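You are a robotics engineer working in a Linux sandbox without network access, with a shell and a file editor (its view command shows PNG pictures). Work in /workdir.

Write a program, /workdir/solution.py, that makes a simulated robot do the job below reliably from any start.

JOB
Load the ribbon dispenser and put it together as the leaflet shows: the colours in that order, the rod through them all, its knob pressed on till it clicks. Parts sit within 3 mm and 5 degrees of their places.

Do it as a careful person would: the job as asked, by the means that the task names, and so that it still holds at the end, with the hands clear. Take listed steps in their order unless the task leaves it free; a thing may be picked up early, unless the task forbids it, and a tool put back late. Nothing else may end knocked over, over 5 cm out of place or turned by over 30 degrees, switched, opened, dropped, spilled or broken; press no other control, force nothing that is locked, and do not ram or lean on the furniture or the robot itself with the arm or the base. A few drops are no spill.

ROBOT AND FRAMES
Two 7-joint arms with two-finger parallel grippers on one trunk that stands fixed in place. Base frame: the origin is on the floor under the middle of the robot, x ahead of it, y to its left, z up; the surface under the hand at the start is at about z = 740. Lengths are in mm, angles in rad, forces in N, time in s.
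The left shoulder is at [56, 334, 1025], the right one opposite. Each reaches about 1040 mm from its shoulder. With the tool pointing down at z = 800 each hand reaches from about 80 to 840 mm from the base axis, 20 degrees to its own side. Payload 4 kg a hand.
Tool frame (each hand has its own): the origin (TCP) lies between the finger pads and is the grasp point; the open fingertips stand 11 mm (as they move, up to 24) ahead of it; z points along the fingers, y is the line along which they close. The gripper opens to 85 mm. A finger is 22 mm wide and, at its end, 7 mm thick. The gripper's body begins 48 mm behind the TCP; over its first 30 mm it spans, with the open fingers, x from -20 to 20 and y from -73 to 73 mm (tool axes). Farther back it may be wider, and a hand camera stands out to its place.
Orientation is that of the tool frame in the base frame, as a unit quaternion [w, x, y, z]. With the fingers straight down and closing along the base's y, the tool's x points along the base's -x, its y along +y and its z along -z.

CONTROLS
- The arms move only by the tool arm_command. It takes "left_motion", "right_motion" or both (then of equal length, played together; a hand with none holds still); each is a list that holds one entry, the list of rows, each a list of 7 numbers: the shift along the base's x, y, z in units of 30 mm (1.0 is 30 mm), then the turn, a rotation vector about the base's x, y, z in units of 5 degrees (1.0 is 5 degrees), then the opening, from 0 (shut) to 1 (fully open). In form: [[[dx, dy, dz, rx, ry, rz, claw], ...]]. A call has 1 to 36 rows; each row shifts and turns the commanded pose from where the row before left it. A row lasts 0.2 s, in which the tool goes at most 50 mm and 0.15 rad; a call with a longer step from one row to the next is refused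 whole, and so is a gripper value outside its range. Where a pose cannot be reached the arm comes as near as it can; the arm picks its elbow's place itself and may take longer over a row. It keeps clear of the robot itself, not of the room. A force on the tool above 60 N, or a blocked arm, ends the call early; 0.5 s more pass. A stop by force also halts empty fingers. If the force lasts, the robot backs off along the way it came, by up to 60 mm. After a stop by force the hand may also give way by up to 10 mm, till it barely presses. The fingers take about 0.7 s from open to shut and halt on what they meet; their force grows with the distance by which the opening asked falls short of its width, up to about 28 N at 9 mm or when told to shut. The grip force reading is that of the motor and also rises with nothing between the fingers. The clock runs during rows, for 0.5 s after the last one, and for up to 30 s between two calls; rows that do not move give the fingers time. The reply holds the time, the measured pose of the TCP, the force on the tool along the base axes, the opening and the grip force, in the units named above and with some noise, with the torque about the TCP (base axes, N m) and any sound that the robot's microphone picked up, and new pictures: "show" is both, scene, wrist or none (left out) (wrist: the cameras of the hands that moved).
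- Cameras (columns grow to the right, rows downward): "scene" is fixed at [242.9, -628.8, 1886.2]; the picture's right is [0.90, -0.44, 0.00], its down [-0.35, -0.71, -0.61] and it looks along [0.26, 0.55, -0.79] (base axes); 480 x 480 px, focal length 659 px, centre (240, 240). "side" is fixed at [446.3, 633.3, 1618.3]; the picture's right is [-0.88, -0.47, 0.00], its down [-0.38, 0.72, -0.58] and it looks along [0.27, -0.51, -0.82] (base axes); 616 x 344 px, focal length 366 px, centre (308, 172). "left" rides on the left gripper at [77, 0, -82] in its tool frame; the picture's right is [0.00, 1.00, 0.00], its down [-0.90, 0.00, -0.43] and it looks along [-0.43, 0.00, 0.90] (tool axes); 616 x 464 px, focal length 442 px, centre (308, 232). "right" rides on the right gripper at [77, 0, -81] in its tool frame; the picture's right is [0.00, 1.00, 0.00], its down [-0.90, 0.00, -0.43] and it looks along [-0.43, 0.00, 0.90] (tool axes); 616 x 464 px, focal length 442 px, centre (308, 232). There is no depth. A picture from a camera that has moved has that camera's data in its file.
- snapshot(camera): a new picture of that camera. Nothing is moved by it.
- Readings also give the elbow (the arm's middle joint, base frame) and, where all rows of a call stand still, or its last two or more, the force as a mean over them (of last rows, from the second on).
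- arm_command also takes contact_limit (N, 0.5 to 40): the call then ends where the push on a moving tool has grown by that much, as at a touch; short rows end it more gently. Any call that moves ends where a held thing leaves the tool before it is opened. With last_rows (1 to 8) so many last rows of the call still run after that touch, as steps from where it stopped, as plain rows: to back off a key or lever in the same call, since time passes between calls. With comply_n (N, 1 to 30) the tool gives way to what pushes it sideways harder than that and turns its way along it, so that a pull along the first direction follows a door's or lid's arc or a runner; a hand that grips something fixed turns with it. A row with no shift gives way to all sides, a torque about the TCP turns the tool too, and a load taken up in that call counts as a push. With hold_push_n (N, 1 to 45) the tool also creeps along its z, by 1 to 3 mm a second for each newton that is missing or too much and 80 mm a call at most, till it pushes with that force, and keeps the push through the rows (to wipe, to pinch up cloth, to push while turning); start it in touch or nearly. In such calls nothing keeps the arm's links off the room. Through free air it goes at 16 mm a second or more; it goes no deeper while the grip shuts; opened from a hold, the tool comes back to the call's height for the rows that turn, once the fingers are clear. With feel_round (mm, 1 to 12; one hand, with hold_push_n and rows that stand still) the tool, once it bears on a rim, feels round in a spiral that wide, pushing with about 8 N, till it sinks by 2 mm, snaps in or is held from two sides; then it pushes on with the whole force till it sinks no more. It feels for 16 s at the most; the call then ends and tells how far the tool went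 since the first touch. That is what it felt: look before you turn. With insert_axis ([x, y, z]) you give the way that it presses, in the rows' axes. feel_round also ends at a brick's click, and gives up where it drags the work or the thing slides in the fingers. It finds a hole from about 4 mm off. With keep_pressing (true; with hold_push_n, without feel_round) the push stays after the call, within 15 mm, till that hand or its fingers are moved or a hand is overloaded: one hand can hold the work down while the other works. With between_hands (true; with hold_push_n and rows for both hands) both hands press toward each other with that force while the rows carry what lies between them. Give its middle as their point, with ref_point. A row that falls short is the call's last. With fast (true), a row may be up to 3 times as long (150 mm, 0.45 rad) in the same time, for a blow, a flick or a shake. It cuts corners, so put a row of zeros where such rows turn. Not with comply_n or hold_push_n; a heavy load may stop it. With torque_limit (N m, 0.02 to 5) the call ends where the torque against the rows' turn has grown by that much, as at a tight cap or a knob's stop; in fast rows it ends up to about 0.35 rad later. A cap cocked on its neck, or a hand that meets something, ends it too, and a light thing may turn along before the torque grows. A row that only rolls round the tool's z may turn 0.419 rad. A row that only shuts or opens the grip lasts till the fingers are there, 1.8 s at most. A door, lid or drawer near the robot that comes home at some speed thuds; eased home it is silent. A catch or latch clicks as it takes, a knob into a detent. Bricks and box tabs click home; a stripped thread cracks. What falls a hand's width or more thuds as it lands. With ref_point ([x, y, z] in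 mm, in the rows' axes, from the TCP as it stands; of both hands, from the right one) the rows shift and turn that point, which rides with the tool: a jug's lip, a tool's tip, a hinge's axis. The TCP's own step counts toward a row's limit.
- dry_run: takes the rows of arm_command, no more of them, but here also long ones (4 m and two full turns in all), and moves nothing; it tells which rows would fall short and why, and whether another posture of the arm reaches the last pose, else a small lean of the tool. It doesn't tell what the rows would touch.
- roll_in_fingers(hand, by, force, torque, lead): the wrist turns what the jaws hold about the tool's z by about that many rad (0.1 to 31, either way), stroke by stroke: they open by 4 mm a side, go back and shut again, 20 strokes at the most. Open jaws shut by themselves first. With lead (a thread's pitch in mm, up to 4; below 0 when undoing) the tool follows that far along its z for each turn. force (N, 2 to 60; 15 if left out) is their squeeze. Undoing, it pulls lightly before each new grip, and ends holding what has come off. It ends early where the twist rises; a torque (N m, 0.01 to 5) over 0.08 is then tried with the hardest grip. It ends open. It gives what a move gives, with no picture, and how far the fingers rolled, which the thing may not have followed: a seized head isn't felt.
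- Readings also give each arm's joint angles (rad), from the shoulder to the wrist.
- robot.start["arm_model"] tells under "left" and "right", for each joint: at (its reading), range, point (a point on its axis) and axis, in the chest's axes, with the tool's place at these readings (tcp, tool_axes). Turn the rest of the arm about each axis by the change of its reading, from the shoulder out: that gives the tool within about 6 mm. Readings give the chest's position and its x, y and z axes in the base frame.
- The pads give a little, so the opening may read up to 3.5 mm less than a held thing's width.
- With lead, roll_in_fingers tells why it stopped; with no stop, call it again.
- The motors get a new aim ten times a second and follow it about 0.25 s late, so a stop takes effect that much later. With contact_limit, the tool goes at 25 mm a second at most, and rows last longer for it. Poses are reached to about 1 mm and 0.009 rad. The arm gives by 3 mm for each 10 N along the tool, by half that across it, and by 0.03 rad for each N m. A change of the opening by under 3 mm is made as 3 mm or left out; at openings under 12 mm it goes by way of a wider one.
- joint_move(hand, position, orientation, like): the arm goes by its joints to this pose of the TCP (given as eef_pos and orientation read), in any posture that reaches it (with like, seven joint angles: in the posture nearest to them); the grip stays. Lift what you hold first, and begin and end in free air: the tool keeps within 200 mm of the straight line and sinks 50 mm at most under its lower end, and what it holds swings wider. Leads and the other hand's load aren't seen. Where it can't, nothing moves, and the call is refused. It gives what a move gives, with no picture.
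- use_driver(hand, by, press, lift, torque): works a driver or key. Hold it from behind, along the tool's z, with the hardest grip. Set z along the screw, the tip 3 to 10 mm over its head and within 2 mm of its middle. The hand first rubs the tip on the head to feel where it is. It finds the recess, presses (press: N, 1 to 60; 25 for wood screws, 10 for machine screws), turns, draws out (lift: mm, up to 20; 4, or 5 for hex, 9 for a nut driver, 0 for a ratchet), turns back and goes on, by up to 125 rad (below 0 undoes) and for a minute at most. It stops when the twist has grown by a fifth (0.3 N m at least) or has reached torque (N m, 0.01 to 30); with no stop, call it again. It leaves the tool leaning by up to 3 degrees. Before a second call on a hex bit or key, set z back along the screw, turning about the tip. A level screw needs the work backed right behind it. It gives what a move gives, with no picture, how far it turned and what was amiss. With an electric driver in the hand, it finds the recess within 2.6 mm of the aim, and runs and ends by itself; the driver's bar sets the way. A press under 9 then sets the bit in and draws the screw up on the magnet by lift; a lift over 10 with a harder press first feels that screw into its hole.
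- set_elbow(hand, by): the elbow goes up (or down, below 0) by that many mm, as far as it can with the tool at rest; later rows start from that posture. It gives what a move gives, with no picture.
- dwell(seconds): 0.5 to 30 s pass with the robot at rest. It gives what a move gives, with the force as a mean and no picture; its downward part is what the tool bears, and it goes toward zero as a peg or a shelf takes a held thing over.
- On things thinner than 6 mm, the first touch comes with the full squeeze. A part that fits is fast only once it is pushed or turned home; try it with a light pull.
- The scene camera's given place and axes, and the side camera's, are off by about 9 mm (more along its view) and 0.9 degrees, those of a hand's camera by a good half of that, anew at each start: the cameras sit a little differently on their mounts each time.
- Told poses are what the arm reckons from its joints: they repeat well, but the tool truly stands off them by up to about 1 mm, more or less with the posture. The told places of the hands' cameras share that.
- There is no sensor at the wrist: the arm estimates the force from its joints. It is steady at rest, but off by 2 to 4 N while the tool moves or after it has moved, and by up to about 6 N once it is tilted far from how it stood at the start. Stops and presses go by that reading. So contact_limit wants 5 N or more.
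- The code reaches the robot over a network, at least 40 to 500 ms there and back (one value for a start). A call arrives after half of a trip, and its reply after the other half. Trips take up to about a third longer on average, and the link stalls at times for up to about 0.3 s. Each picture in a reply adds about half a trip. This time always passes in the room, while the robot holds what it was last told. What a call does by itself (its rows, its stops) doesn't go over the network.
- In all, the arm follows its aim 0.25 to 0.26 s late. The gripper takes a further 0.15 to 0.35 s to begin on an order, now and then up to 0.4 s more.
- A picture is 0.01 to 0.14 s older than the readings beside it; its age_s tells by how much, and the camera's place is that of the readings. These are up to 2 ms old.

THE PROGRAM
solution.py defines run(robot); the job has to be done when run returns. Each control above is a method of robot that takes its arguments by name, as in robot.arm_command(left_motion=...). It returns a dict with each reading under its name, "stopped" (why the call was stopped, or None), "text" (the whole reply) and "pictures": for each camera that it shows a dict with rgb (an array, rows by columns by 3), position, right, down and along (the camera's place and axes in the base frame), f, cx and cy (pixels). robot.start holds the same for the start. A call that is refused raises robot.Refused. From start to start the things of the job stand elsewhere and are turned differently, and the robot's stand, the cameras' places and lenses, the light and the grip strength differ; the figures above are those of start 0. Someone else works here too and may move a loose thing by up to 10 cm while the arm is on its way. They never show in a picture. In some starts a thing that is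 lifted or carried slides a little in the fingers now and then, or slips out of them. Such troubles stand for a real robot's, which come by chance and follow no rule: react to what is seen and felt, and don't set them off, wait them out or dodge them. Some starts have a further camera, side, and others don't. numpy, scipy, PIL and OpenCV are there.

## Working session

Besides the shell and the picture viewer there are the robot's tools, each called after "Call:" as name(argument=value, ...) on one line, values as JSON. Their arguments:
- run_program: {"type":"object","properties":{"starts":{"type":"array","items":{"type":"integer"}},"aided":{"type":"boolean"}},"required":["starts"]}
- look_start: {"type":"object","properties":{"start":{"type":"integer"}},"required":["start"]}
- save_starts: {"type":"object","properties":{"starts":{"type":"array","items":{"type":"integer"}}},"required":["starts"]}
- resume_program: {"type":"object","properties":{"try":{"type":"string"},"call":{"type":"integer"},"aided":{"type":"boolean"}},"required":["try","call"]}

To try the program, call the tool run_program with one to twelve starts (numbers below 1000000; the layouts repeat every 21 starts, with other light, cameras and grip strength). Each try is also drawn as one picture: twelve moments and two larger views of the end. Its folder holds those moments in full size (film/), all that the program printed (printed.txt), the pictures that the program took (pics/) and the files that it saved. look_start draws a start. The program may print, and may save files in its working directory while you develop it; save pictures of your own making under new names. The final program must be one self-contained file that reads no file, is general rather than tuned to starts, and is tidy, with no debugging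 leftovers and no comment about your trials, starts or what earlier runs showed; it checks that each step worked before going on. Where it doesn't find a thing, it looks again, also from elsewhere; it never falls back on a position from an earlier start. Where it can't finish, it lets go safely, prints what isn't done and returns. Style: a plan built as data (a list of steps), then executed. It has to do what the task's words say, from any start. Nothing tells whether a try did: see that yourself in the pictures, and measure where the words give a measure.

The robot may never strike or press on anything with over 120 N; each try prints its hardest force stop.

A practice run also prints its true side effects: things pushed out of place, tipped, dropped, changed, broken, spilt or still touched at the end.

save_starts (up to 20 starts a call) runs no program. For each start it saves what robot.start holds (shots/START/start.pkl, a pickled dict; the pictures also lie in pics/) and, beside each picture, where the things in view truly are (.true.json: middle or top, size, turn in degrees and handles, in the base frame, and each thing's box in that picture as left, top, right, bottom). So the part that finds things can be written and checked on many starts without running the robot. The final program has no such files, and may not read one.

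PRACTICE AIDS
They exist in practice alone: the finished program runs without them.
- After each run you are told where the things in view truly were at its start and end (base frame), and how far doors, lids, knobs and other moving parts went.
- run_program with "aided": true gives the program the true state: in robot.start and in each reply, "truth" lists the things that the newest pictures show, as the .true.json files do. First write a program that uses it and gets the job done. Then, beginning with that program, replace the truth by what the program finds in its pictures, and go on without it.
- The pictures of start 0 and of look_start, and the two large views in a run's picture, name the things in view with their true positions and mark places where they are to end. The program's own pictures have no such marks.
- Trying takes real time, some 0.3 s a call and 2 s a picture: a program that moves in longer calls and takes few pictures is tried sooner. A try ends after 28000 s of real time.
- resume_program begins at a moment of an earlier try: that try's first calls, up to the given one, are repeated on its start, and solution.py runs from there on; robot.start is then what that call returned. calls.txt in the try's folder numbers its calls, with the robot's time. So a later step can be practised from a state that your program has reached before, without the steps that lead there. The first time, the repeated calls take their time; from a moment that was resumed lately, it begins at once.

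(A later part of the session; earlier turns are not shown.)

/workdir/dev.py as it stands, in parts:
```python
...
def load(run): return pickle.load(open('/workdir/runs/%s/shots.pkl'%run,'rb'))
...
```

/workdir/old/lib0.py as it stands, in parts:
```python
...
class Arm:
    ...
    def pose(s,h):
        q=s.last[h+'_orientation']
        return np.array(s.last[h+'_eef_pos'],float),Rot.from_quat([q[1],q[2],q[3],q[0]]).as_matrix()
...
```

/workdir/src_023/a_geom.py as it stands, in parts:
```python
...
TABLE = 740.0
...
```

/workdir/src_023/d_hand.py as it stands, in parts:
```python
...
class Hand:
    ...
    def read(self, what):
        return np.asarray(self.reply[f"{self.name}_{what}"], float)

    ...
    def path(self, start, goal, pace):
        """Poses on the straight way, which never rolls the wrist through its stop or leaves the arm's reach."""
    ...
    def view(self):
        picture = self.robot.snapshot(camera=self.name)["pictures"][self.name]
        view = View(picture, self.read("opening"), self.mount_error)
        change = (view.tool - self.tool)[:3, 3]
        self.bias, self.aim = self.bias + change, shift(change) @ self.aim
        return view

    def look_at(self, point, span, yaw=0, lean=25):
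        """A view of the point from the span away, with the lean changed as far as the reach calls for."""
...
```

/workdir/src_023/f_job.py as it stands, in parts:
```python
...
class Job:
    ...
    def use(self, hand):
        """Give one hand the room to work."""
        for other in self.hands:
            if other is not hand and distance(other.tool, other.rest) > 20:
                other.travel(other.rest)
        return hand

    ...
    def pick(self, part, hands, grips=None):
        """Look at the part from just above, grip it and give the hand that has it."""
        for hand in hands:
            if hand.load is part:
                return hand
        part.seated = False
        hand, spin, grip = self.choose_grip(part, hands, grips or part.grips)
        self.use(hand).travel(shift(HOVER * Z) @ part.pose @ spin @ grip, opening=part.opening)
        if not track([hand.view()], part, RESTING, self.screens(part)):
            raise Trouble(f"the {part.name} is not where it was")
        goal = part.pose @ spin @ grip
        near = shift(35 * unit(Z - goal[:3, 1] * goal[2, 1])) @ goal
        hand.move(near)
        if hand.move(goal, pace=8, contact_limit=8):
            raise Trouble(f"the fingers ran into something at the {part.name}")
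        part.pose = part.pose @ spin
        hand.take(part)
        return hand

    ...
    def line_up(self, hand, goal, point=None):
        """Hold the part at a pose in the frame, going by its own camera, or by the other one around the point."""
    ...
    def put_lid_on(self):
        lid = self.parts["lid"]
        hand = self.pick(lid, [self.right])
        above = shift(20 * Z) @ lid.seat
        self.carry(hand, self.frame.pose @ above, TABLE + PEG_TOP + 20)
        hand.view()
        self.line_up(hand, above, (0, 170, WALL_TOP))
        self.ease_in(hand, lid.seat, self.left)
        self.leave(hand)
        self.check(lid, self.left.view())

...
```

```bash
cd /workdir && cat src/c_vision.py build.py dev.py L
```

```text
# ---------------------------------------------------------------- seeing

def slack(mm, degrees):
    """How far a pose may be off, along and about three axes."""
    return np.r_[np.broadcast_to(mm, 3), np.radians(np.broadcast_to(degrees, 3))]


MOUNT = shift(77, 0, -81.3) @ turn(Y, -25.5) @ turn(Z, 90)
MOUNT_SLACK, ARM_SLACK = slack((5, 5, 10), 0.7), slack(0.5, 0.08)
RESTING, HELD, LOOSE = slack((4, 4, 0.3), (0.04, 0.04, 3)), slack((4, 4, 0.1), (0.03, 0.03, 3)), slack(4, 2)
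SIGHTED, ON_AXLE, IN_GROOVES = slack(4, (0.5, 0.5, 3)), slack((0.5, 4, 0.2), 0.1), slack((0.2, 1.5, 4), (2, 0.2, 0.1))


@dataclass(eq=False)
class Body:
    """A shape at a pose.  It slides in its pivot's xy plane and turns about the pivot's z axis."""
    shape: Shape
    pose: np.ndarray = None
    pivot: np.ndarray = field(default_factory=SAME.copy)
    seen: int = 0           # edge points that the last fit expected in view
    match: float = 0.0      # the share of them that it found


class View:
    """A hand camera's picture with the pose that it was taken from."""

    def __init__(self, picture, opening, mount_error):
        told = shift(picture["position"])
        axes = np.array([picture["right"], picture["down"], picture["along"]]).T
        told[:3, :3] = Rotation.from_matrix(axes).as_matrix()
        self.tool = told @ inv(MOUNT)
        self.opening = round(float(opening))
        self.mount_error, self.arm_error = mount_error.copy(), np.zeros(6)
        self.f = picture["f"]
        self.centre = np.array([picture["cx"], picture["cy"]]) - 0.5
        self.image = cv2.GaussianBlur(np.asarray(picture["rgb"], np.float32), (0, 0), 0.7)
        self.size = np.array(self.image.shape[1::-1])
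        self.maps = None

    @property
    def camera(self):
        return self.tool @ MOUNT @ nudge(self.mount_error + self.arm_error)

    def fingers(self, shape=None):
        return Body(shape or finger_solids(self.opening), self.camera @ inv(MOUNT @ nudge(self.mount_error)))

    def pixels(self, points):
        local = place(inv(self.camera), points)
        return local[..., :2] / np.maximum(local[..., 2:], 1) * self.f + self.centre

    def colours(self, pixels):
        pixels = np.asarray(pixels, np.float32)
        return cv2.remap(self.image, pixels[..., 0], pixels[..., 1], cv2.INTER_LINEAR, borderMode=cv2.BORDER_REPLICATE)

    def shows(self, points, bodies):
        """Which points lie in the picture with none of the bodies in front of them."""
        pixels, eye = self.pixels(points), self.camera[:3, 3]
        clear = np.all((pixels > 3) & (pixels < self.size - 4), axis=1)
        for body in bodies:
            back = inv(body.pose)
            clear[clear] = ~body.shape.hides(place(back, points[clear]), place(back, eye))
        return clear

    def edges(self, pose, points, tangents, lighter):
        """Where edge points fall, the way across them and whether it leads to their lighter side."""
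        start, ahead, aside = (self.pixels(place(pose, points + 0.1 * step)) for step in (0, tangents, lighter))
        across = unit(ahead - start)[:, ::-1] * [1, -1]
        return start, across, np.sum(unit(aside - start) * across, 1)

    def edge_maps(self):
        """How near each pixel is to an edge: 16 maps by the way it gets lighter, 8 by its direction alone.

        What chance would give, and the picture's rim, count as nothing.
        """
        if self.maps is None:
            gx, gy = (cv2.Sobel(self.image, cv2.CV_32F, k, 1 - k, scale=1 / 8) for k in (1, 0))
            maps = self.maps = np.zeros((24, *gx.shape[:2]), np.float32)
            disc = cv2.getStructuringElement(cv2.MORPH_ELLIPSE, (7, 7))
            for k, angle in enumerate(np.arange(8) * np.pi / 8):
                across, along = gx * np.cos(angle) + gy * np.sin(angle), gy * np.cos(angle) - gx * np.sin(angle)
                size = np.clip((np.linalg.norm(across, axis=2) - 1.5 * np.linalg.norm(along, axis=2) - 2) / 14, 0, 1)
                for at, side in ((k, across.sum(2) > 0), (k + 8, across.sum(2) <= 0)):
                    maps[at] = cv2.GaussianBlur(cv2.dilate(np.float32(size * side), disc), (0, 0), 1.8)
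                maps[k + 16] = np.maximum(maps[k], maps[k + 8])
            for layer in maps:
                layer -= 0.15 + 0.5 * cv2.blur(layer, (41, 41))
            maps[:, [0, -1], :] = maps[:, :, [0, -1]] = 0
        return self.maps


def likeness(view, shape, pose, shifts, screens):
    """How well the picture's edges agree with the shape at each shift of the pose."""
    camera = view.camera
    eye = place(inv(pose), camera[:3, 3])
    outline = [column[::1 + len(column) // 500] for column in shape.outline(eye)]
    shown = ~shape.hides(outline[0], eye)
    if screens is not None:
        shown &= view.shows(place(pose, outline[0]), [*screens, view.fingers()])
    if not shown.any():
        return np.zeros(len(shifts))
    outline = [column[shown] for column in outline]
    _, across, side = view.edges(pose, *outline)
    layers = np.round(np.arctan2(across[:, 1], across[:, 0]) * 8 / np.pi).astype(int)
    layers = np.where(abs(side) > 0.3, (layers + 8 * (side < 0)) % 16, 16 + layers % 8)
    local = np.float32(place(inv(camera) @ pose, outline[0])) + np.float32(shifts @ camera[:3, :3])[:, None]
    scale = view.f / np.maximum(local[..., 2], 1)
    u, v = (np.clip(local[..., k] * scale + np.float32(view.centre[k] + 0.5), 0, view.size[k] - 1) for k in (0, 1))
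    return view.edge_maps()[layers, v.astype(int), u.astype(int)].mean(1)


def search(views, shape, poses, shifts, keep=1, apart=12, screens=None):
    """The likeliest of the poses, each tried at each of the shifts."""
    scores = np.array([sum(likeness(view, shape, pose, shifts, screens) for view in views) for pose in poses])
    spots = np.array([pose[:3, 3] for pose in poses])[:, None] + shifts
    found = []
    while len(found) < keep and scores.max() > -np.inf:
        at = np.unravel_index(scores.argmax(), scores.shape)
        found.append(shift(shifts[at[1]]) @ poses[at[0]])
        scores[np.linalg.norm(spots - spots[at], axis=2) < apart] = -np.inf
    return found


class Trace:
    """A body's visible edge points in one view, each with the picture's edges across it."""

    def __init__(self, view, body, screens, reach):
        outline = body.shape.outline(place(inv(body.pose), view.camera[:3, 3]))
        shown = view.shows(place(body.pose, outline[0]), screens)
        self.points = outline[0][shown]
        if not shown.any():
            return
        self.start, self.across, side = view.edges(body.pose, *[column[shown] for column in outline])
        ticks, along = steps(reach + 2, 1), self.across[:, None, ::-1] * [1, -1]
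        line = self.start[:, None] + ticks[:, None] * self.across[:, None]
        profile = sum(view.colours(line + k * along) for k in (-1.3, 0, 1.3)) / 3
        slope = (profile[:, 2:] - profile[:, :-2]) / 2
        size = np.linalg.norm(slope, axis=2)
        size[np.sign(slope.sum(2)) * side[:, None] < -0.3] = 0
        before, here, after = size[:, :-2], size[:, 1:-1], size[:, 2:]
        peak = (here > before) & (here >= after) & (here > 3.5)
        self.at = ticks[2:-2] + np.where(peak, (after - before) / np.maximum(4 * here - 2 * before - 2 * after, 1e-6), 0)
        self.strength = np.where(peak, np.sqrt(np.minimum(here, 40) / 40), 0)

    def pull(self, view, pose, width):
        """Each point's distance from its likeliest edge, its weight, its place and the distance's gradient."""
        local = place(inv(view.camera) @ pose, self.points)
        pixels = local[:, :2] / local[:, 2:] * view.f + view.centre
        gaps = np.sum((pixels - self.start) * self.across, 1)[:, None] - self.at
        best = np.argmax(self.strength / (1 + (gaps / width) ** 2), 1)[:, None]
        gap = np.take_along_axis(gaps, best, 1)[:, 0]
        weight = np.take_along_axis(self.strength, best, 1)[:, 0] / (1 + (gap / width) ** 2) ** 2
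        gradient = np.c_[self.across, -np.sum(self.across * local[:, :2], 1) / local[:, 2]] * view.f / local[:, 2:]
        return gap, weight, local, gradient


def fit(views, free, screens=(), reach=7, calibrate=False):
    """Move bodies, each within the slack that free gives it, till their edges lie on those in the pictures.

    With calibrate, the views (all of one camera, with open fingers) are moved too, which
    tells how the camera sits on its hand.
    """
    bodies = list(free)
    pivots = [body.pose @ body.pivot for body in bodies]
    slacks = list(free.values()) + ([ARM_SLACK] * len(views) + [MOUNT_SLACK]) * calibrate
    state, stiffness = np.zeros((len(slacks), 6)), 1 / np.concatenate(slacks) ** 2
    if calibrate:
        state[len(bodies):] = [view.arm_error for view in views] + [views[0].mount_error]
    for stage_reach, width in ((reach, reach * 0.6), (reach, reach * 0.35), (4, 1.4), (3, 0.8)):
        traces = []
        for v, view in enumerate(views):
            in_front = [*bodies, *screens, view.fingers()]
            traces += [(v, b, Trace(view, body, in_front, stage_reach)) for b, body in enumerate(bodies)]
            if calibrate:
                traces.append((v, None, Trace(view, view.fingers(open_finger_edges()), [], 2 * stage_reach)))
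        for _ in range(5):
            normal, pull, tally = np.diag(stiffness), stiffness * state.ravel(), np.zeros((len(bodies), 2))
            for v, b, trace in traces:
                if not len(trace.points):
                    continue
                view = views[v]
                gap, weight, local, gradient = trace.pull(view, view.fingers().pose if b is None else bodies[b].pose, width)
                by_camera = -np.c_[gradient, np.cross(local, gradient)]
                blocks = {len(slacks) - 1: by_camera} if calibrate else {}
                if b is not None:
                    own = gradient @ (inv(view.camera) @ bodies[b].pose @ bodies[b].pivot)[:3, :3]
                    blocks[b] = np.c_[own, np.cross(place(inv(bodies[b].pivot), trace.points), own)]
                    tally[b] += len(gap), np.sum((abs(gap) < 1.2) & (weight > 0))
                    if calibrate:
                        blocks[len(bodies) + v] = by_camera
                rows, at = np.hstack(list(blocks.values())), np.concatenate([6 * k + np.arange(6) for k in blocks])
                weighted = rows.T * weight / width ** 2
                normal[np.ix_(at, at)] += weighted @ rows
                pull[at] += weighted @ gap
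            state -= np.linalg.solve(normal, pull).reshape(-1, 6)
            for body, pivot, six in zip(bodies, pivots, state):
                body.pose = pivot @ nudge(six) @ inv(body.pivot)
            for view, six in zip(views * calibrate, state[len(bodies):]):
                view.arm_error, view.mount_error = six.copy(), state[-1].copy()
    for body, (seen, found) in zip(bodies, tally):
        body.seen, body.match = int(seen), found / max(seen, 30)


def fit_best(views, body, guesses, freedom, screens=(), needed=0.6):
    """Fit a body from each guess.  It takes the best pose, if that is good enough."""
    trials = [Body(body.shape, pose, body.pivot) for pose in guesses]
    for trial in trials:
        fit(views, {trial: freedom}, screens)
    best = max(trials, key=lambda trial: trial.match)
    body.seen, body.match = best.seen, best.match
    if best.match >= needed:
        body.pose = best.pose
    return best.match >= needed


def track(views, body, freedom, screens=(), span=10, swing=6, needed=0.6):
    """Refit a body that may have slid by the span and turned by the swing; two views also follow it off its plane."""
    view, pivot = views[0], body.pose @ body.pivot
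    step = 3.5 * distance(pivot, view.camera) / view.f
    radius = np.linalg.norm(place(inv(body.pivot), body.shape.outline(1000 * unit(X + Z))[0])[:, :2], axis=1).max()
    poses = [about(pivot, turn(Z, angle)) @ body.pose for angle in steps(swing, np.degrees(step / radius))]
    shifts = grid(span, step, pivot[:3, :1 + len(views)].T)
    guesses = search(views, body.shape, poses, shifts, 2, 4 * step, screens)
    return fit_best(views, body, [body.pose, *guesses], freedom, screens, needed)


def seat_camera(view):
    """Find how the camera sits on its hand, from the open fingers in its picture."""
    fingers, axes = view.fingers(open_finger_edges()), view.camera[:3, :3]
    seen, = search([view], fingers.shape, [fingers.pose], grid(13, 0.8, axes.T * [[1], [1], [2]]))
    view.mount_error[:3] += (fingers.pose[:3, 3] - seen[:3, 3]) @ axes
    fit([view], {}, calibrate=True)


def ribbon_hue(view, reel, screens):
    """The hue of a reel's ribbon and labels, with the picture's light greys taken as neutral."""
    spokes = Shape.spokes(Y, 40)
    points = np.vstack([27.6 * spokes + y * Y for y in (-4, 0, 4)] + [18 * spokes + 9.3 * side * Y for side in SIDES])
    points = place(reel.pose, points)
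    points = points[view.shows(points, [reel, *screens, view.fingers()])]
    if len(points) < 10:
        return np.nan
    pixels = view.image[::4, ::4].reshape(-1, 3)
    darkest = pixels.min(1)
    white = pixels[darkest >= np.percentile(darkest, 92)].mean(0)
    colour = np.median(view.colours(view.pixels(points)[None])[0], axis=0) / white
    return cv2.cvtColor(np.float32([[colour]]), cv2.COLOR_RGB2HSV)[0, 0, 0]


"""build.py [final] | [dev] [resume RUN STEP] [stop STEP]"""
import sys,glob,pickle,zlib,base64
a=sys.argv[1:]
s=''.join(open(f).read() for f in sorted(glob.glob('/workdir/src/*.py')))
if 'final' not in a:
    s+=open('/workdir/devhook.py').read()
    if 'resume' in a:
        run,step=a[a.index('resume')+1:][:2]
        st=[v for k,v in pickle.load(open('/workdir/runs/%s/dev.pkl'%run,'rb'))['states'].items() if step in k][0]
        if 'as' in a: st=(a[a.index('as')+1],*st[1:])
        s+='RESUME=%r\n'%base64.b64encode(zlib.compress(pickle.dumps(st))).decode(); print('resume',run,'call',st[1],st[0])
    if 'stop' in a: s+='STOP=%r\n'%a[a.index('stop')+1]
    if 'extra' in a: s+=open('/workdir/'+a[a.index('extra')+1]).read()
compile(s,'solution.py','exec'); open('/workdir/solution.py','w').write(s); print(len(s.split('\n')),'lines')
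import pickle,sys,json,time,glob
import numpy as np
np.set_printoptions(suppress=True,linewidth=200,precision=2)
for f in sorted(glob.glob('/workdir/src/*.py')): exec(compile(open(f).read(),f,'exec'))
from montage import montage
exec(open('/workdir/devtools.py').read())
def load(run): return pickle.load(open('/workdir/runs/%s/shots.pkl'%run,'rb'))
def views_of(run):
    d=pickle.load(open('/workdir/runs/%s/dev.pkl'%run,'rb')); files=sorted(f for f in glob.glob('/workdir/runs/%s/pics/*.png'%run) if not f.split('/')[-1].startswith('000'))
    files=files[len(files)-max(p[0] for p in d['pics']):]
    out={}
    class L(dict):
        def __missing__(s,n):
            _,rec,op,me,drawn=[p for p in d['pics'] if p[0]==n][0]
            v=View({**rec,'rgb':cv2.imread(files[n-1])[...,::-1]},op,me); v.drawn=dict(drawn); s[n]=v; return v
    r=L(); r.states=d['states']; return r
def st_parts(V,step):
    st=[v for k,v in V.states.items() if step in k][0][2]; P=make_parts()
    for n,p in P.items(): p.__dict__.update(st['parts'][n])
    return P
#!/bin/bash
# L run step [width]: log of a step, without views
sed -n "/== .*$2/,\$p" /workdir/runs/$1*/log.txt | awk 'NR>1&&/^(==|Traceback)/{exit}1' | grep -v '^  view' | sed -E 's/ +/ /g; s/ ?T \[[^]]*\]//; s/\[ /[/g; s/ \]/]/g; s/r\[-?0\. -?0\. -?0\.\] //; s/contact_limit/cl/' | cut -c1-${3:-170}
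```

```bash
cd /workdir && cat devhook.py devtools.py; ls shots/0 shots/0/pics; cat shots/0/pics/000_scene.true.json | head -c 2500
```

```text
# ================= development hook (not part of the final program)
import time as _t, pickle as _p, traceback as _tb, zlib as _z, base64 as _b
np.set_printoptions(suppress=True,linewidth=220,precision=2)
_LOG=[]; _N=dict(calls=0,pics=0,clock=0); _PICS=[]
def log(*a): _LOG.append(' '.join(str(x) for x in a))
class _Rec:
    def __init__(s,r): s.r=r; s.start=r.start; s.Refused=r.Refused
    def __getattr__(s,n):
        f=getattr(s.r,n)
        def call(**k):
            r=f(**k); _N['calls']+=1
            if n=='snapshot':
                _N['pics']+=1
                if r.get('truth'): _N['truth']=r['truth']
                return r
            _N['clock']=r.get('clock',0)
            extra=[l for l in r['text'].split('\n') if not l.startswith(('left','right','chest','clock')) and l.strip() and not l.startswith('stops so')]
            for h in ('left','right'):
                if h+'_motion' in k or k.get('hand')==h:
                    rows=np.array(k[h+'_motion'][0]) if h+'_motion' in k else np.zeros((0,7))
                    log('    c%d t%.0f %s n%d d%s r%s'%(_N['calls'],_N['clock'],h[0],len(rows),(rows[:,:3].sum(0)*30).round(1),(rows[:,3:6].sum(0)*5).round(1)),'@',r[h+'_eef_pos'],'F',r[h+'_wrist_force'],'T',r[h+'_torque'],'o',r[h+'_opening'],{a:b for a,b in k.items() if not a.endswith('motion') and a not in ('show','like','orientation','position','hand')} or '',[e[:150] for e in extra] or '')
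            return r
        return call
_fit_best=fit_best
def fit_best(views,body,guesses,freedom,screens=(),needed=0.6):
    old=body.pose; ok=_fit_best(views,body,guesses,freedom,screens,needed)
    d=inv(old)@body.pose if old is not None and body.pose is not None else SAME
    log('  fit p%d'%_N['pics'],getattr(body,'name','?'),'OK' if ok else 'FAIL','m%.2f n%d'%(body.match,body.seen),show(body.pose) if body.pose is not None else None,'moved',show(d))
    for v in views:
        if body.pose is not None: v.drawn=[b for b in getattr(v,'drawn',[]) if b[0] is not body]+[(body,body.pose,[Body(s.shape,s.pose) for s in screens])]
    return ok
_view=Hand.view; _last=[]
def _flush(keep=0):
    for n,v,rec in _last[:max(0,len(_last)-keep)]:
        im=v.raw[...,::-1].copy()
        for b,pose,scr in getattr(v,'drawn',[]):
            t=Trace(v,Body(b.shape,pose),[Body(b.shape,pose),*scr,v.fingers()],3)
            if len(t.points):
                gap,w,_,_=t.pull(v,pose,0.8)
                for p,g,ww in zip(t.start.round().astype(int),gap,w): im[p[1],p[0]]=(255,255,0) if abs(g)<1.2 and ww>0 else (255,0,255)
        cv2.imwrite('f%03d.jpg'%n,im,[cv2.IMWRITE_JPEG_QUALITY,95])
        _PICS.append((n,rec,v.opening,v.mount_error,[(getattr(b,'name','?'),pose) for b,pose,_ in getattr(v,'drawn',[])]))
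    del _last[:max(0,len(_last)-keep)]
_View=View
class View(_View):
    def __init__(s,picture,*a): _View.__init__(s,picture,*a); s.raw=np.asarray(picture['rgb']); s.rec={k:x for k,x in picture.items() if k!='rgb'}
def _v(self):
    _flush(1); v=_view(self); log('  view p%d'%_N['pics'],self.name[0],'bias',self.bias,'off aim',np.r_[(v.tool-self.aim)[:3,3],rotation(v.tool@inv(self.aim))]); _last.append((_N['pics'],v,v.rec)); return v
Hand.view=_v
def _state(job):
    parts={n:{k:v for k,v in p.__dict__.items() if k in ('pose','pivot','seated')} for n,p in {**job.parts,'rack':job.rack,'board':job.board}.items()}
    hands=[({k:v for k,v in h.__dict__.items() if k in ('aim','claw','bias','mount_error','hold')},h.load and h.load.name) for h in job.hands]
    return dict(parts=parts,hands=hands,job={k:v for k,v in job.__dict__.items() if isinstance(v,(np.ndarray,float,int))})
def _restore(job,st):
    allp={**job.parts,'rack':job.rack,'board':job.board}
    for n,d in st['parts'].items(): allp[n].__dict__.update(d)
    for h,(d,l) in zip(job.hands,st['hands']): h.__dict__.update(d); h.load=allp[l] if l else None
    job.rack_home=job.rack.pose; job.__dict__.update(st['job']); job.rack.shape=holder_shape(125,109.6); job.board.shape=holder_shape(130,140)
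_make_plan=make_plan; _STATES={}; RESUME=None; STOP=None
def make_plan(job):
    plan=_make_plan(job)
    if RESUME:
        name,calls,st=_p.loads(_z.decompress(_b.b64decode(RESUME))); _restore(job,st); _N['calls']=calls
        plan=plan[[name in s[0] for s in plan].index(True):]
    if STOP: plan=plan[:[STOP in s[0] for s in plan].index(True)+1]
    def wrap(name,f):
        def g(*a):
            log('== %s (call %d, t%.0f)'%(name,_N['calls'],_N['clock'])); _STATES.setdefault(name,(name,_N['calls'],_state(job)))
            try: return f(*a)
            except Trouble as e:
                log('!! TROUBLE',e); print('[p%d c%d] %s: %s'%(_N['pics'],_N['calls'],name,e)); raise
        return g
    return [(s[0],wrap(s[0],s[1]),*s[2:]) for s in plan]
_run=run
def run(robot):
    t=_t.time()
    try: _run(_Rec(robot))
    except Exception as e: log(_tb.format_exc()); print('EXC',repr(e)[:200])
    finally:
        _flush(); open('log.txt','w').write('\n'.join(_LOG)); _p.dump(dict(states=_STATES,pics=_PICS),open('dev.pkl','wb'))
        print('calls %d pics %d clock %.0f real %.0f'%(_N['calls'],_N['pics'],_N['clock'],_t.time()-t))
def show(pose): return np.r_[pose[:3,3],rotation(pose)]
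def draw(view,bodies,k=2,crop=None,screens=()):
    im=cv2.resize(view.image[...,::-1].astype('uint8'),None,fx=k,fy=k,interpolation=cv2.INTER_CUBIC)
    for b in bodies:
        t=Trace(view,b,list(bodies)+list(screens)+[view.fingers()],3)
        if not len(t.points): continue
        gap,w,_,_=t.pull(view,b.pose,0.8)
        for p,g,ww in zip(t.start,gap,w):
            cv2.circle(im,tuple((((p+.5)*k-.5)*16).astype(int).tolist()),14,(255,255,0) if abs(g)<1.2 and ww>0 else (255,0,255),-1,cv2.LINE_AA,4)
    if crop is not None: im=im[int(crop[1]*k):int(crop[3]*k),int(crop[0]*k):int(crop[2]*k)]
    return im
def show(pose): return np.r_[pose[:3,3],rotation(pose)]
shots/0:
pics
start.pkl

shots/0/pics:
000_left.json
000_left.png
000_left.true.json
000_right.json
000_right.png
000_right.true.json
000_scene.json
000_scene.png
000_scene.true.json
000_side.json
000_side.png
000_side.true.json
{"time_s": 0.0, "things": [{"name": "dispenser frame", "centre": [683.0, 108.0, 782.0], "size": [228.0, 92.0, 85.0], "yaw": -94.0, "tilt": 0, "foot_top_z": [740.0, 825.0], "box": [235, 180, 319, 293]}, {"name": "ribbon reel", "centre": [710.0, 387.0, 777.0], "size": [57.0, 57.0, 18.0], "yaw": 169.0, "tilt": 90, "foot_top_z": [748.0, 805.0], "box": [218, 136, 243, 159]}, {"name": "ribbon reel", "centre": [607.0, 341.0, 777.0], "size": [57.0, 57.0, 18.0], "yaw": 169.0, "tilt": 90, "foot_top_z": [748.0, 805.0], "box": [185, 162, 212, 185]}, {"name": "ribbon reel", "centre": [697.0, 323.0, 777.0], "size": [57.0, 57.0, 18.0], "yaw": 169.0, "tilt": 90, "foot_top_z": [748.0, 805.0], "box": [224, 155, 250, 178]}, {"name": "ribbon reel", "centre": [632.0, 469.0, 777.0], "size": [57.0, 57.0, 18.0], "yaw": 169.0, "tilt": 90, "foot_top_z": [748.0, 805.0], "box": [174, 124, 199, 147]}, {"name": "ribbon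 reel", "centre": [722.0, 451.0, 777.0], "size": [57.0, 57.0, 18.0], "yaw": 169.0, "tilt": 90, "foot_top_z": [748.0, 805.0], "box": [211, 117, 236, 140]}, {"name": "ribbon reel", "centre": [619.0, 405.0, 777.0], "size": [57.0, 57.0, 18.0], "yaw": 169.0, "tilt": 90, "foot_top_z": [748.0, 805.0], "box": [179, 142, 205, 166]}, {"name": "back panel", "centre": [791.0, 371.0, 781.0], "size": [213.0, 4.0, 66.0], "yaw": -101.0, "tilt": 0, "foot_top_z": [748.0, 813.0], "box": [251, 101, 278, 182]}, {"name": "notched guide", "centre": [705.0, -192.0, 766.0], "size": [213.0, 4.0, 36.0], "yaw": -93.0, "tilt": 0, "foot_top_z": [748.0, 784.0], "box": [330, 298, 388, 400]}, {"name": "reel rod", "centre": [656.0, -189.0, 764.0], "size": [22.0, 22.0, 261.0], "yaw": -3.0, "tilt": 90, "foot_top_z": [752.0, 777.0], "box": [303, 302, 373, 421]}, {"name": "dispenser lid", "centre": [788.0, -196.0, 773.0], "size": [228.0, 92.0, 26.0], "yaw": -93.0, "tilt": 0, "foot_top_z": [760.0, 786.0], "box": [346, 282, 445, 393]}, {"name": "end knob", "centre": [605.0, -186.0, 759.0], "size": [22.0, 22.0, 20.0], "yaw": 177.0, "tilt": 90, "foot_top_z": [748.0, 770.0], "box": [303, 360, 318, 375]}, {"name": "reel rack", "centre": [693.0, 390.0, 752.0], "size": [220.0, 250.0, 24.0], "yaw": -101.0, "tilt": 0, "foot_top_z": [740.0, 764.0], "box": [168, 120, 286, 202]}]}
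```

```bash
cd /workdir && cat > leaf.py <<'EOF'
import json,glob,cv2,numpy as np,os
tiles=[]
for s in range(20):
    th={}
    for f in glob.glob(f'shots/{s}/pics/*.true.json'):
        for t in json.load(open(f))['things']: th[t['name']]=t
    bx=th['rod board']['centre'][0] if 'rod board' in th else th['reel rod']['centre'][0]+54
    cam='side' if os.path.exists(f'shots/{s}/pics/000_side.png') else 'scene'
    for cam in ('scene',):
        c=json.load(open(f'shots/{s}/pics/000_{cam}.json')); im=cv2.imread(f'shots/{s}/pics/000_{cam}.png')
        xs=np.linspace(bx+400,bx+110,200); ys=np.linspace(260,-260,358)
        P=np.stack([*np.meshgrid(xs,ys,indexing='ij'),np.full((200,358),740.)],-1)-np.array(c['position'])
        z=P@np.array(c['along']); u=P@np.array(c['right'])/z*c['f']+c['cx']; v=P@np.array(c['down'])/z*c['f']+c['cy']
        t=cv2.remap(im,np.float32(u),np.float32(v),cv2.INTER_CUBIC); cv2.putText(t,str(s),(2,14),0,0.5,(0,0,255)); tiles.append(t)
cv2.imwrite('v/a.png',np.vstack([np.hstack(tiles[i:i+4]) for i in range(0,20,4)]))
print(list(c))
EOF
python leaf.py
```

```text
['position', 'right', 'down', 'along', 'f', 'cx', 'cy', 'age_s']
```

View /workdir/v/a.png

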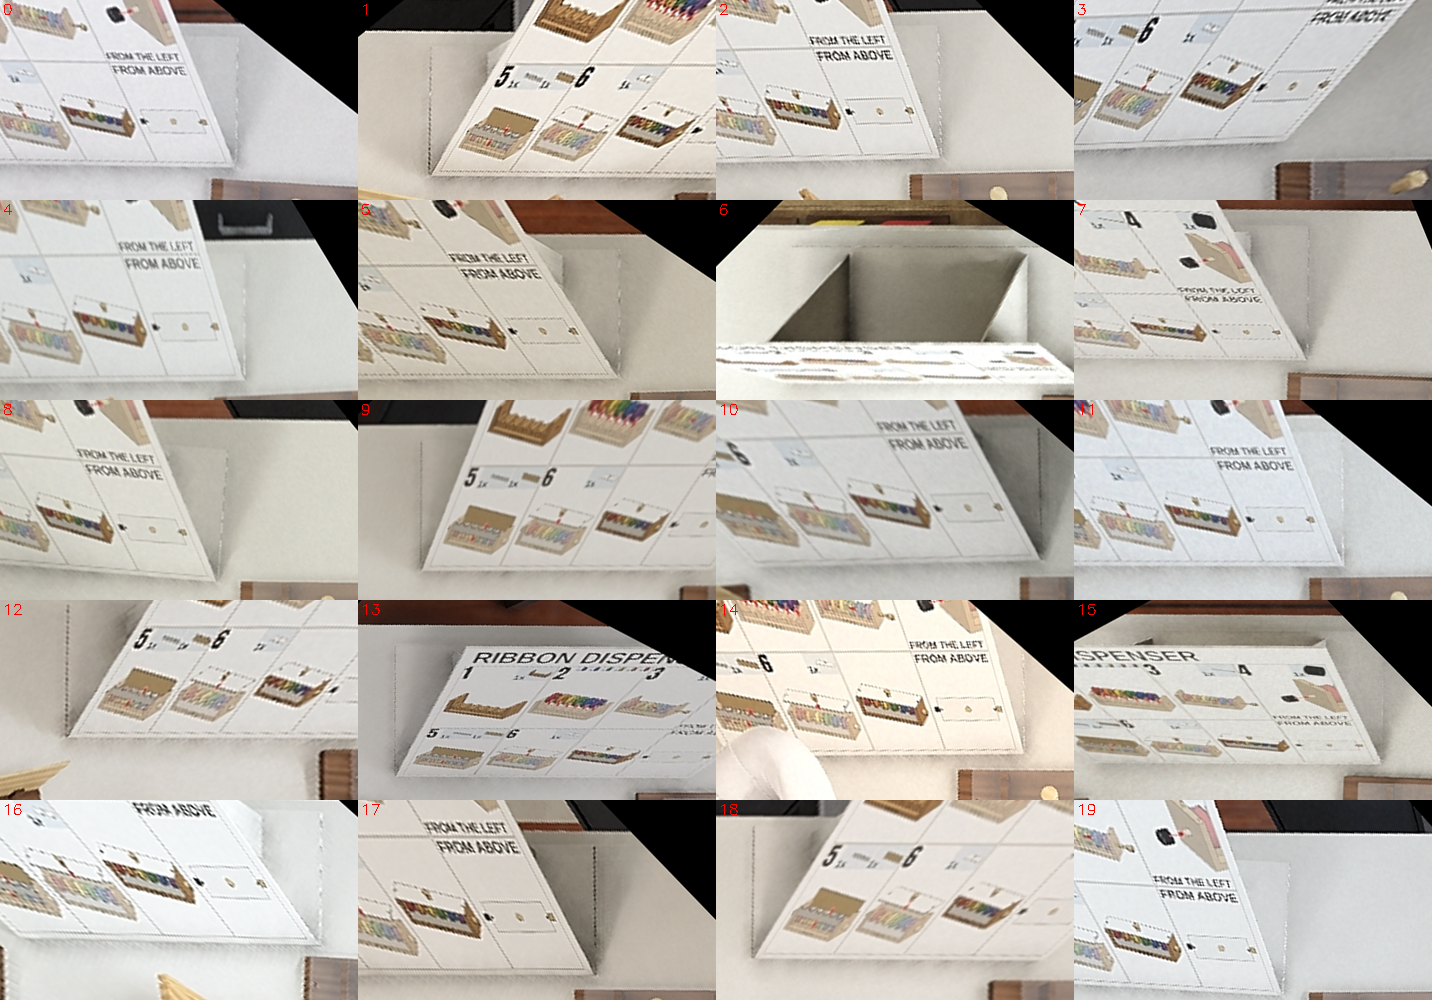

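```bash
cd /workdir && python - <<'EOF'
s=open('src/f_job.py').read()
s=s.replace("        hand.view()\n        self.line_up(hand, above, (0, 170","        self.line_up(hand, above, (0, 170")
open('src/f_job.py','w').write(s)
EOF
cat > x_leaf.py <<'EOF'
_survey=Job.survey
def _sv(self):
    _survey(self)
    v=self.use(self.left).look_at((self.board.pose[0,3]+220,20,TABLE+110),330,0,60)
    cv2.imwrite('leaflet.jpg',v.raw[...,::-1])
Job.survey=_sv
EOF
python build.py extra x_leaf.py
```

```text
1245 lines
```

Call:
run_program(starts=[0,2,3,4,5,6])

```text
start 0: the program ran to its end; ended at 543 s after 280 calls; force stops 0; side effects: none; picture: runs/024_start0/film.png
truly, at the start (base frame, mm): dispenser frame middle [683.0, 108.0, 782.0], turned -94.0 degrees; ribbon reel middle [710.0, 387.0, 777.0], turned 169.0 degrees; ribbon reel middle [607.0, 341.0, 777.0], turned 169.0 degrees; ribbon reel middle [697.0, 323.0, 777.0], turned 169.0 degrees; ribbon reel middle [632.0, 469.0, 777.0], turned 169.0 degrees; ribbon reel middle [722.0, 451.0, 777.0], turned 169.0 degrees; ribbon reel middle [619.0, 405.0, 777.0], turned 169.0 degrees; back panel middle [791.0, 371.0, 781.0], turned -101.0 degrees; notched guide middle [705.0, -192.0, 766.0], turned -93.0 degrees; reel rod middle [656.0, -189.0, 764.0], turned -3.0 degrees; dispenser lid middle [788.0, -196.0, 773.0], turned -93.0 degrees; end knob middle [605.0, -186.0, 759.0], turned 177.0 degrees; reel rack middle [693.0, 390.0, 752.0], turned -101.0 degrees
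truly, at the end (base frame, mm): dispenser frame middle [498.0, -12.0, 782.0], turned -90.0 degrees; ribbon reel middle [498.0, 73.0, 781.0], turned 180.0 degrees; ribbon reel middle [498.0, 39.0, 781.0], turned 180.0 degrees; ribbon reel middle [498.0, 4.0, 781.0], turned 180.0 degrees; ribbon reel middle [498.0, -29.0, 781.0], turned 179.0 degrees; ribbon reel middle [498.0, -63.0, 781.0], turned 180.0 degrees; ribbon reel middle [498.0, -98.0, 781.0], turned 180.0 degrees; back panel middle [535.0, -12.0, 785.0], turned -90.0 degrees; notched guide middle [461.0, -14.0, 770.0], turned -90.0 degrees; reel rod middle [497.0, -16.0, 780.0], turned 0.0 degrees; dispenser lid middle [497.0, -12.0, 831.0], turned -90.0 degrees; end knob middle [498.0, 113.0, 780.0], turned 0.0 degrees; reel rack middle [692.0, 391.0, 752.0], turned -101.0 degrees; rod board middle [711.0, -192.0, 752.0], turned -93.0 degrees
calls 280 pics 56 clock 542 real 681

start 2: the program ran to its end; ended at 440 s after 197 calls; force stops 0; side effects: none; picture: runs/024_start2/film.png
truly, at the start (base frame, mm): dispenser frame middle [741.0, 151.0, 782.0], turned -62.0 degrees; ribbon reel middle [745.0, 481.0, 777.0], turned -163.0 degrees; ribbon reel middle [677.0, 391.0, 777.0], turned -163.0 degrees; ribbon reel middle [765.0, 419.0, 777.0], turned -163.0 degrees; ribbon reel middle [638.0, 515.0, 777.0], turned -163.0 degrees; ribbon reel middle [726.0, 543.0, 777.0], turned -163.0 degrees; ribbon reel middle [657.0, 453.0, 777.0], turned -163.0 degrees; back panel middle [824.0, 505.0, 781.0], turned -73.0 degrees; notched guide middle [755.0, -175.0, 766.0], turned -90.0 degrees; reel rod middle [706.0, -175.0, 764.0], turned 0.0 degrees; dispenser lid middle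 [838.0, -175.0, 773.0], turned -90.0 degrees; end knob middle [655.0, -175.0, 759.0], turned 180.0 degrees; reel rack middle [729.0, 476.0, 752.0], turned -73.0 degrees
truly, at the end (base frame, mm): dispenser frame middle [502.0, -10.0, 782.0], turned -91.0 degrees; ribbon reel middle [502.0, 75.0, 781.0], turned 179.0 degrees; ribbon reel middle [502.0, 41.0, 781.0], turned 179.0 degrees; ribbon reel middle [501.0, 7.0, 781.0], turned 179.0 degrees; ribbon reel middle [501.0, -26.0, 781.0], turned 179.0 degrees; ribbon reel middle [501.0, -61.0, 781.0], turned 179.0 degrees; ribbon reel middle [501.0, -94.0, 781.0], turned 179.0 degrees; back panel middle [824.0, 505.0, 781.0], turned -73.0 degrees; notched guide middle [755.0, -175.0, 766.0], turned -90.0 degrees; reel rod middle [501.0, -13.0, 780.0], turned -1.0 degrees; dispenser lid middle [838.0, -175.0, 773.0], turned -90.0 degrees; end knob middle [503.0, 115.0, 780.0], turned 179.0 degrees; rod board middle [760.0, -175.0, 752.0], turned -90.0 degrees
[p36 c197] slot in the guide: the guide is out of reach
EXC Trouble('the guide is out of reach')
calls 197 pics 36 clock 440 real 546

start 3: the program ran to its end; ended at 449 s after 192 calls; force stops 0; side effects: none; picture: runs/024_start3/film.png
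truly, at the start (base frame, mm): dispenser frame middle [703.0, 107.0, 782.0], turned -71.0 degrees; ribbon reel middle [756.0, 447.0, 777.0], turned -169.0 degrees; ribbon reel middle [679.0, 365.0, 777.0], turned -169.0 degrees; ribbon reel middle [769.0, 383.0, 777.0], turned -169.0 degrees; ribbon reel middle [654.0, 493.0, 777.0], turned -169.0 degrees; ribbon reel middle [744.0, 511.0, 777.0], turned -169.0 degrees; ribbon reel middle [666.0, 429.0, 777.0], turned -169.0 degrees; back panel middle [838.0, 463.0, 781.0], turned -79.0 degrees; notched guide middle [755.0, -175.0, 766.0], turned -90.0 degrees; reel rod middle [706.0, -175.0, 764.0], turned 0.0 degrees; dispenser lid middle [838.0, -175.0, 773.0], turned -90.0 degrees; end knob middle [655.0, -175.0, 759.0], turned 180.0 degrees; rod board middle [760.0, -175.0, 752.0], turned -90.0 degrees
truly, at the end (base frame, mm): dispenser frame middle [504.0, -3.0, 782.0], turned -90.0 degrees; ribbon reel middle [504.0, 82.0, 781.0], turned 0.0 degrees; ribbon reel middle [504.0, 48.0, 781.0], turned 180.0 degrees; ribbon reel middle [504.0, 14.0, 781.0], turned 0.0 degrees; ribbon reel middle [504.0, -20.0, 781.0], turned 179.0 degrees; ribbon reel middle [504.0, -54.0, 781.0], turned 180.0 degrees; ribbon reel middle [503.0, -87.0, 781.0], turned 0.0 degrees; back panel middle [838.0, 463.0, 781.0], turned -79.0 degrees; notched guide middle [756.0, -175.0, 766.0], turned -90.0 degrees; reel rod middle [504.0, -7.0, 780.0], turned 0.0 degrees; dispenser lid middle [838.0, -175.0, 773.0], turned -90.0 degrees; end knob middle [504.0, 122.0, 780.0], turned 0.0 degrees; rod board middle [761.0, -175.0, 752.0], turned -90.0 degrees
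[p39 c192] slot in the guide: the guide is out of reach
EXC Trouble('the guide is out of reach')
calls 192 pics 39 clock 449 real 563

start 4: the program ran to its end; ended at 302 s after 151 calls; force stops 0; side effects: none; picture: runs/024_start4/film.png
truly, at the start (base frame, mm): dispenser frame middle [749.0, 155.0, 782.0], turned -66.0 degrees; ribbon reel middle [741.0, 469.0, 777.0], turned 175.0 degrees; ribbon reel middle [644.0, 412.0, 777.0], turned 175.0 degrees; ribbon reel middle [735.0, 404.0, 777.0], turned 175.0 degrees; ribbon reel middle [655.0, 542.0, 777.0], turned 175.0 degrees; ribbon reel middle [747.0, 533.0, 777.0], turned 175.0 degrees; ribbon reel middle [649.0, 477.0, 777.0], turned 175.0 degrees; back panel middle [824.0, 461.0, 781.0], turned -95.0 degrees; notched guide middle [758.0, -182.0, 766.0], turned -88.0 degrees; reel rod middle [708.0, -183.0, 764.0], turned 2.0 degrees; dispenser lid middle [841.0, -179.0, 773.0], turned -88.0 degrees; end knob middle [657.0, -185.0, 759.0], turned -178.0 degrees; reel rack middle [724.0, 470.0, 752.0], turned -95.0 degrees
truly, at the end (base frame, mm): dispenser frame middle [499.0, -1.0, 782.0], turned -90.0 degrees; ribbon reel middle [499.0, 83.0, 781.0], turned 180.0 degrees; ribbon reel middle [500.0, 50.0, 781.0], turned 180.0 degrees; ribbon reel middle [499.0, 16.0, 781.0], turned 180.0 degrees; ribbon reel middle [498.0, -19.0, 781.0], turned 180.0 degrees; ribbon reel middle [499.0, -52.0, 781.0], turned -180.0 degrees; ribbon reel middle [498.0, -86.0, 781.0], turned 180.0 degrees; back panel middle [823.0, 461.0, 781.0], turned -95.0 degrees; notched guide middle [758.0, -182.0, 766.0], turned -88.0 degrees; reel rod middle [500.0, -6.0, 780.0], turned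 0.0 degrees; dispenser lid middle [841.0, -179.0, 773.0], turned -88.0 degrees; end knob middle [657.0, -185.0, 759.0], turned -178.0 degrees; rod board middle [763.0, -181.0, 752.0], turned -88.0 degrees; reel rack middle [723.0, 470.0, 752.0], turned -95.0 degrees
[p32 c151] pass the knob to the left hand: the knob is not where it was
EXC Trouble('the knob is not where it was')
calls 151 pics 32 clock 302 real 376

start 5: the program ran to its end; ended at 304 s after 155 calls; force stops 0; side effects: ribbon knob is still touched; picture: runs/024_start5/film.png
truly, at the start (base frame, mm): dispenser frame middle [685.0, 54.0, 782.0], turned -110.0 degrees; ribbon reel middle [745.0, 355.0, 777.0], turned 174.0 degrees; ribbon reel middle [647.0, 300.0, 777.0], turned 174.0 degrees; ribbon reel middle [738.0, 290.0, 777.0], turned 174.0 degrees; ribbon reel middle [661.0, 429.0, 777.0], turned 174.0 degrees; ribbon reel middle [752.0, 419.0, 777.0], turned 174.0 degrees; ribbon reel middle [654.0, 365.0, 777.0], turned 174.0 degrees; back panel middle [828.0, 346.0, 781.0], turned -96.0 degrees; notched guide middle [758.0, -285.0, 766.0], turned -89.0 degrees; reel rod middle [708.0, -286.0, 764.0], turned 1.0 degrees; dispenser lid middle [841.0, -283.0, 773.0], turned -89.0 degrees; end knob middle [658.0, -287.0, 759.0], turned -179.0 degrees; rod board middle [763.0, -285.0, 752.0], turned -89.0 degrees; reel rack middle [728.0, 357.0, 752.0], turned -96.0 degrees
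truly, at the end (base frame, mm): dispenser frame middle [499.0, -4.0, 782.0], turned -90.0 degrees; ribbon reel middle [499.0, 82.0, 781.0], turned -180.0 degrees; ribbon reel middle [500.0, 48.0, 781.0], turned -180.0 degrees; ribbon reel middle [498.0, 13.0, 781.0], turned 1.0 degrees; ribbon reel middle [499.0, -20.0, 781.0], turned -180.0 degrees; ribbon reel middle [499.0, -55.0, 781.0], turned -180.0 degrees; ribbon reel middle [499.0, -88.0, 781.0], turned -180.0 degrees; back panel middle [827.0, 346.0, 781.0], turned -96.0 degrees; notched guide middle [759.0, -285.0, 766.0], turned -88.0 degrees; reel rod middle [500.0, -7.0, 780.0], turned 0.0 degrees; dispenser lid middle [841.0, -282.0, 773.0], turned -88.0 degrees; end knob middle [392.0, -3.0, 765.0], turned -3.0 degrees; reel rack middle [728.0, 357.0, 752.0], turned -96.0 degrees
[p32 c155] pass the knob to the left hand: the knob is not in the fingers as it should be
EXC Trouble('the knob is not in the fingers as it should be')
calls 155 pics 32 clock 304 real 377

start 6: the program ran to its end; ended at 366 s after 164 calls; force stops 0; side effects: none; picture: runs/024_start6/film.png
truly, at the start (base frame, mm): dispenser frame middle [649.0, -44.0, 782.0], turned -73.0 degrees; ribbon reel middle [692.0, 226.0, 777.0], turned 178.0 degrees; ribbon reel middle [598.0, 164.0, 777.0], turned 178.0 degrees; ribbon reel middle [690.0, 161.0, 777.0], turned 178.0 degrees; ribbon reel middle [603.0, 294.0, 777.0], turned 178.0 degrees; ribbon reel middle [695.0, 291.0, 777.0], turned 178.0 degrees; ribbon reel middle [600.0, 229.0, 777.0], turned 178.0 degrees; back panel middle [775.0, 222.0, 781.0], turned -92.0 degrees; notched guide middle [709.0, -356.0, 766.0], turned -91.0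 degrees; reel rod middle [659.0, -355.0, 764.0], turned -1.0 degrees; dispenser lid middle [792.0, -358.0, 773.0], turned -91.0 degrees; end knob middle [608.0, -354.0, 759.0], turned 179.0 degrees; reel rack middle [675.0, 226.0, 752.0], turned -92.0 degrees; rod board middle [714.0, -357.0, 752.0], turned -91.0 degrees
truly, at the end (base frame, mm): dispenser frame middle [500.0, -47.0, 782.0], turned -90.0 degrees; ribbon reel middle [501.0, 37.0, 781.0], turned -179.0 degrees; ribbon reel middle [501.0, 4.0, 781.0], turned 180.0 degrees; ribbon reel middle [501.0, -30.0, 781.0], turned -180.0 degrees; ribbon reel middle [501.0, -64.0, 781.0], turned 180.0 degrees; ribbon reel middle [500.0, -99.0, 781.0], turned 0.0 degrees; ribbon reel middle [500.0, -132.0, 781.0], turned 180.0 degrees; back panel middle [775.0, 222.0, 781.0], turned -92.0 degrees; notched guide middle [708.0, -356.0, 766.0], turned -91.0 degrees; reel rod middle [501.0, -51.0, 780.0], turned 0.0 degrees; dispenser lid middle [791.0, -358.0, 773.0], turned -91.0 degrees; end knob middle [346.0, -89.0, 751.0], turned -134.0 degrees; reel rack middle [675.0, 227.0, 752.0], turned -92.0 degrees; rod board middle [713.0, -357.0, 752.0], turned -91.0 degrees
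[p34 c164] press the knob on: the fingers missed the knob
EXC Trouble('the fingers missed the knob')
calls 164 pics 34 clock 365 real 448
```

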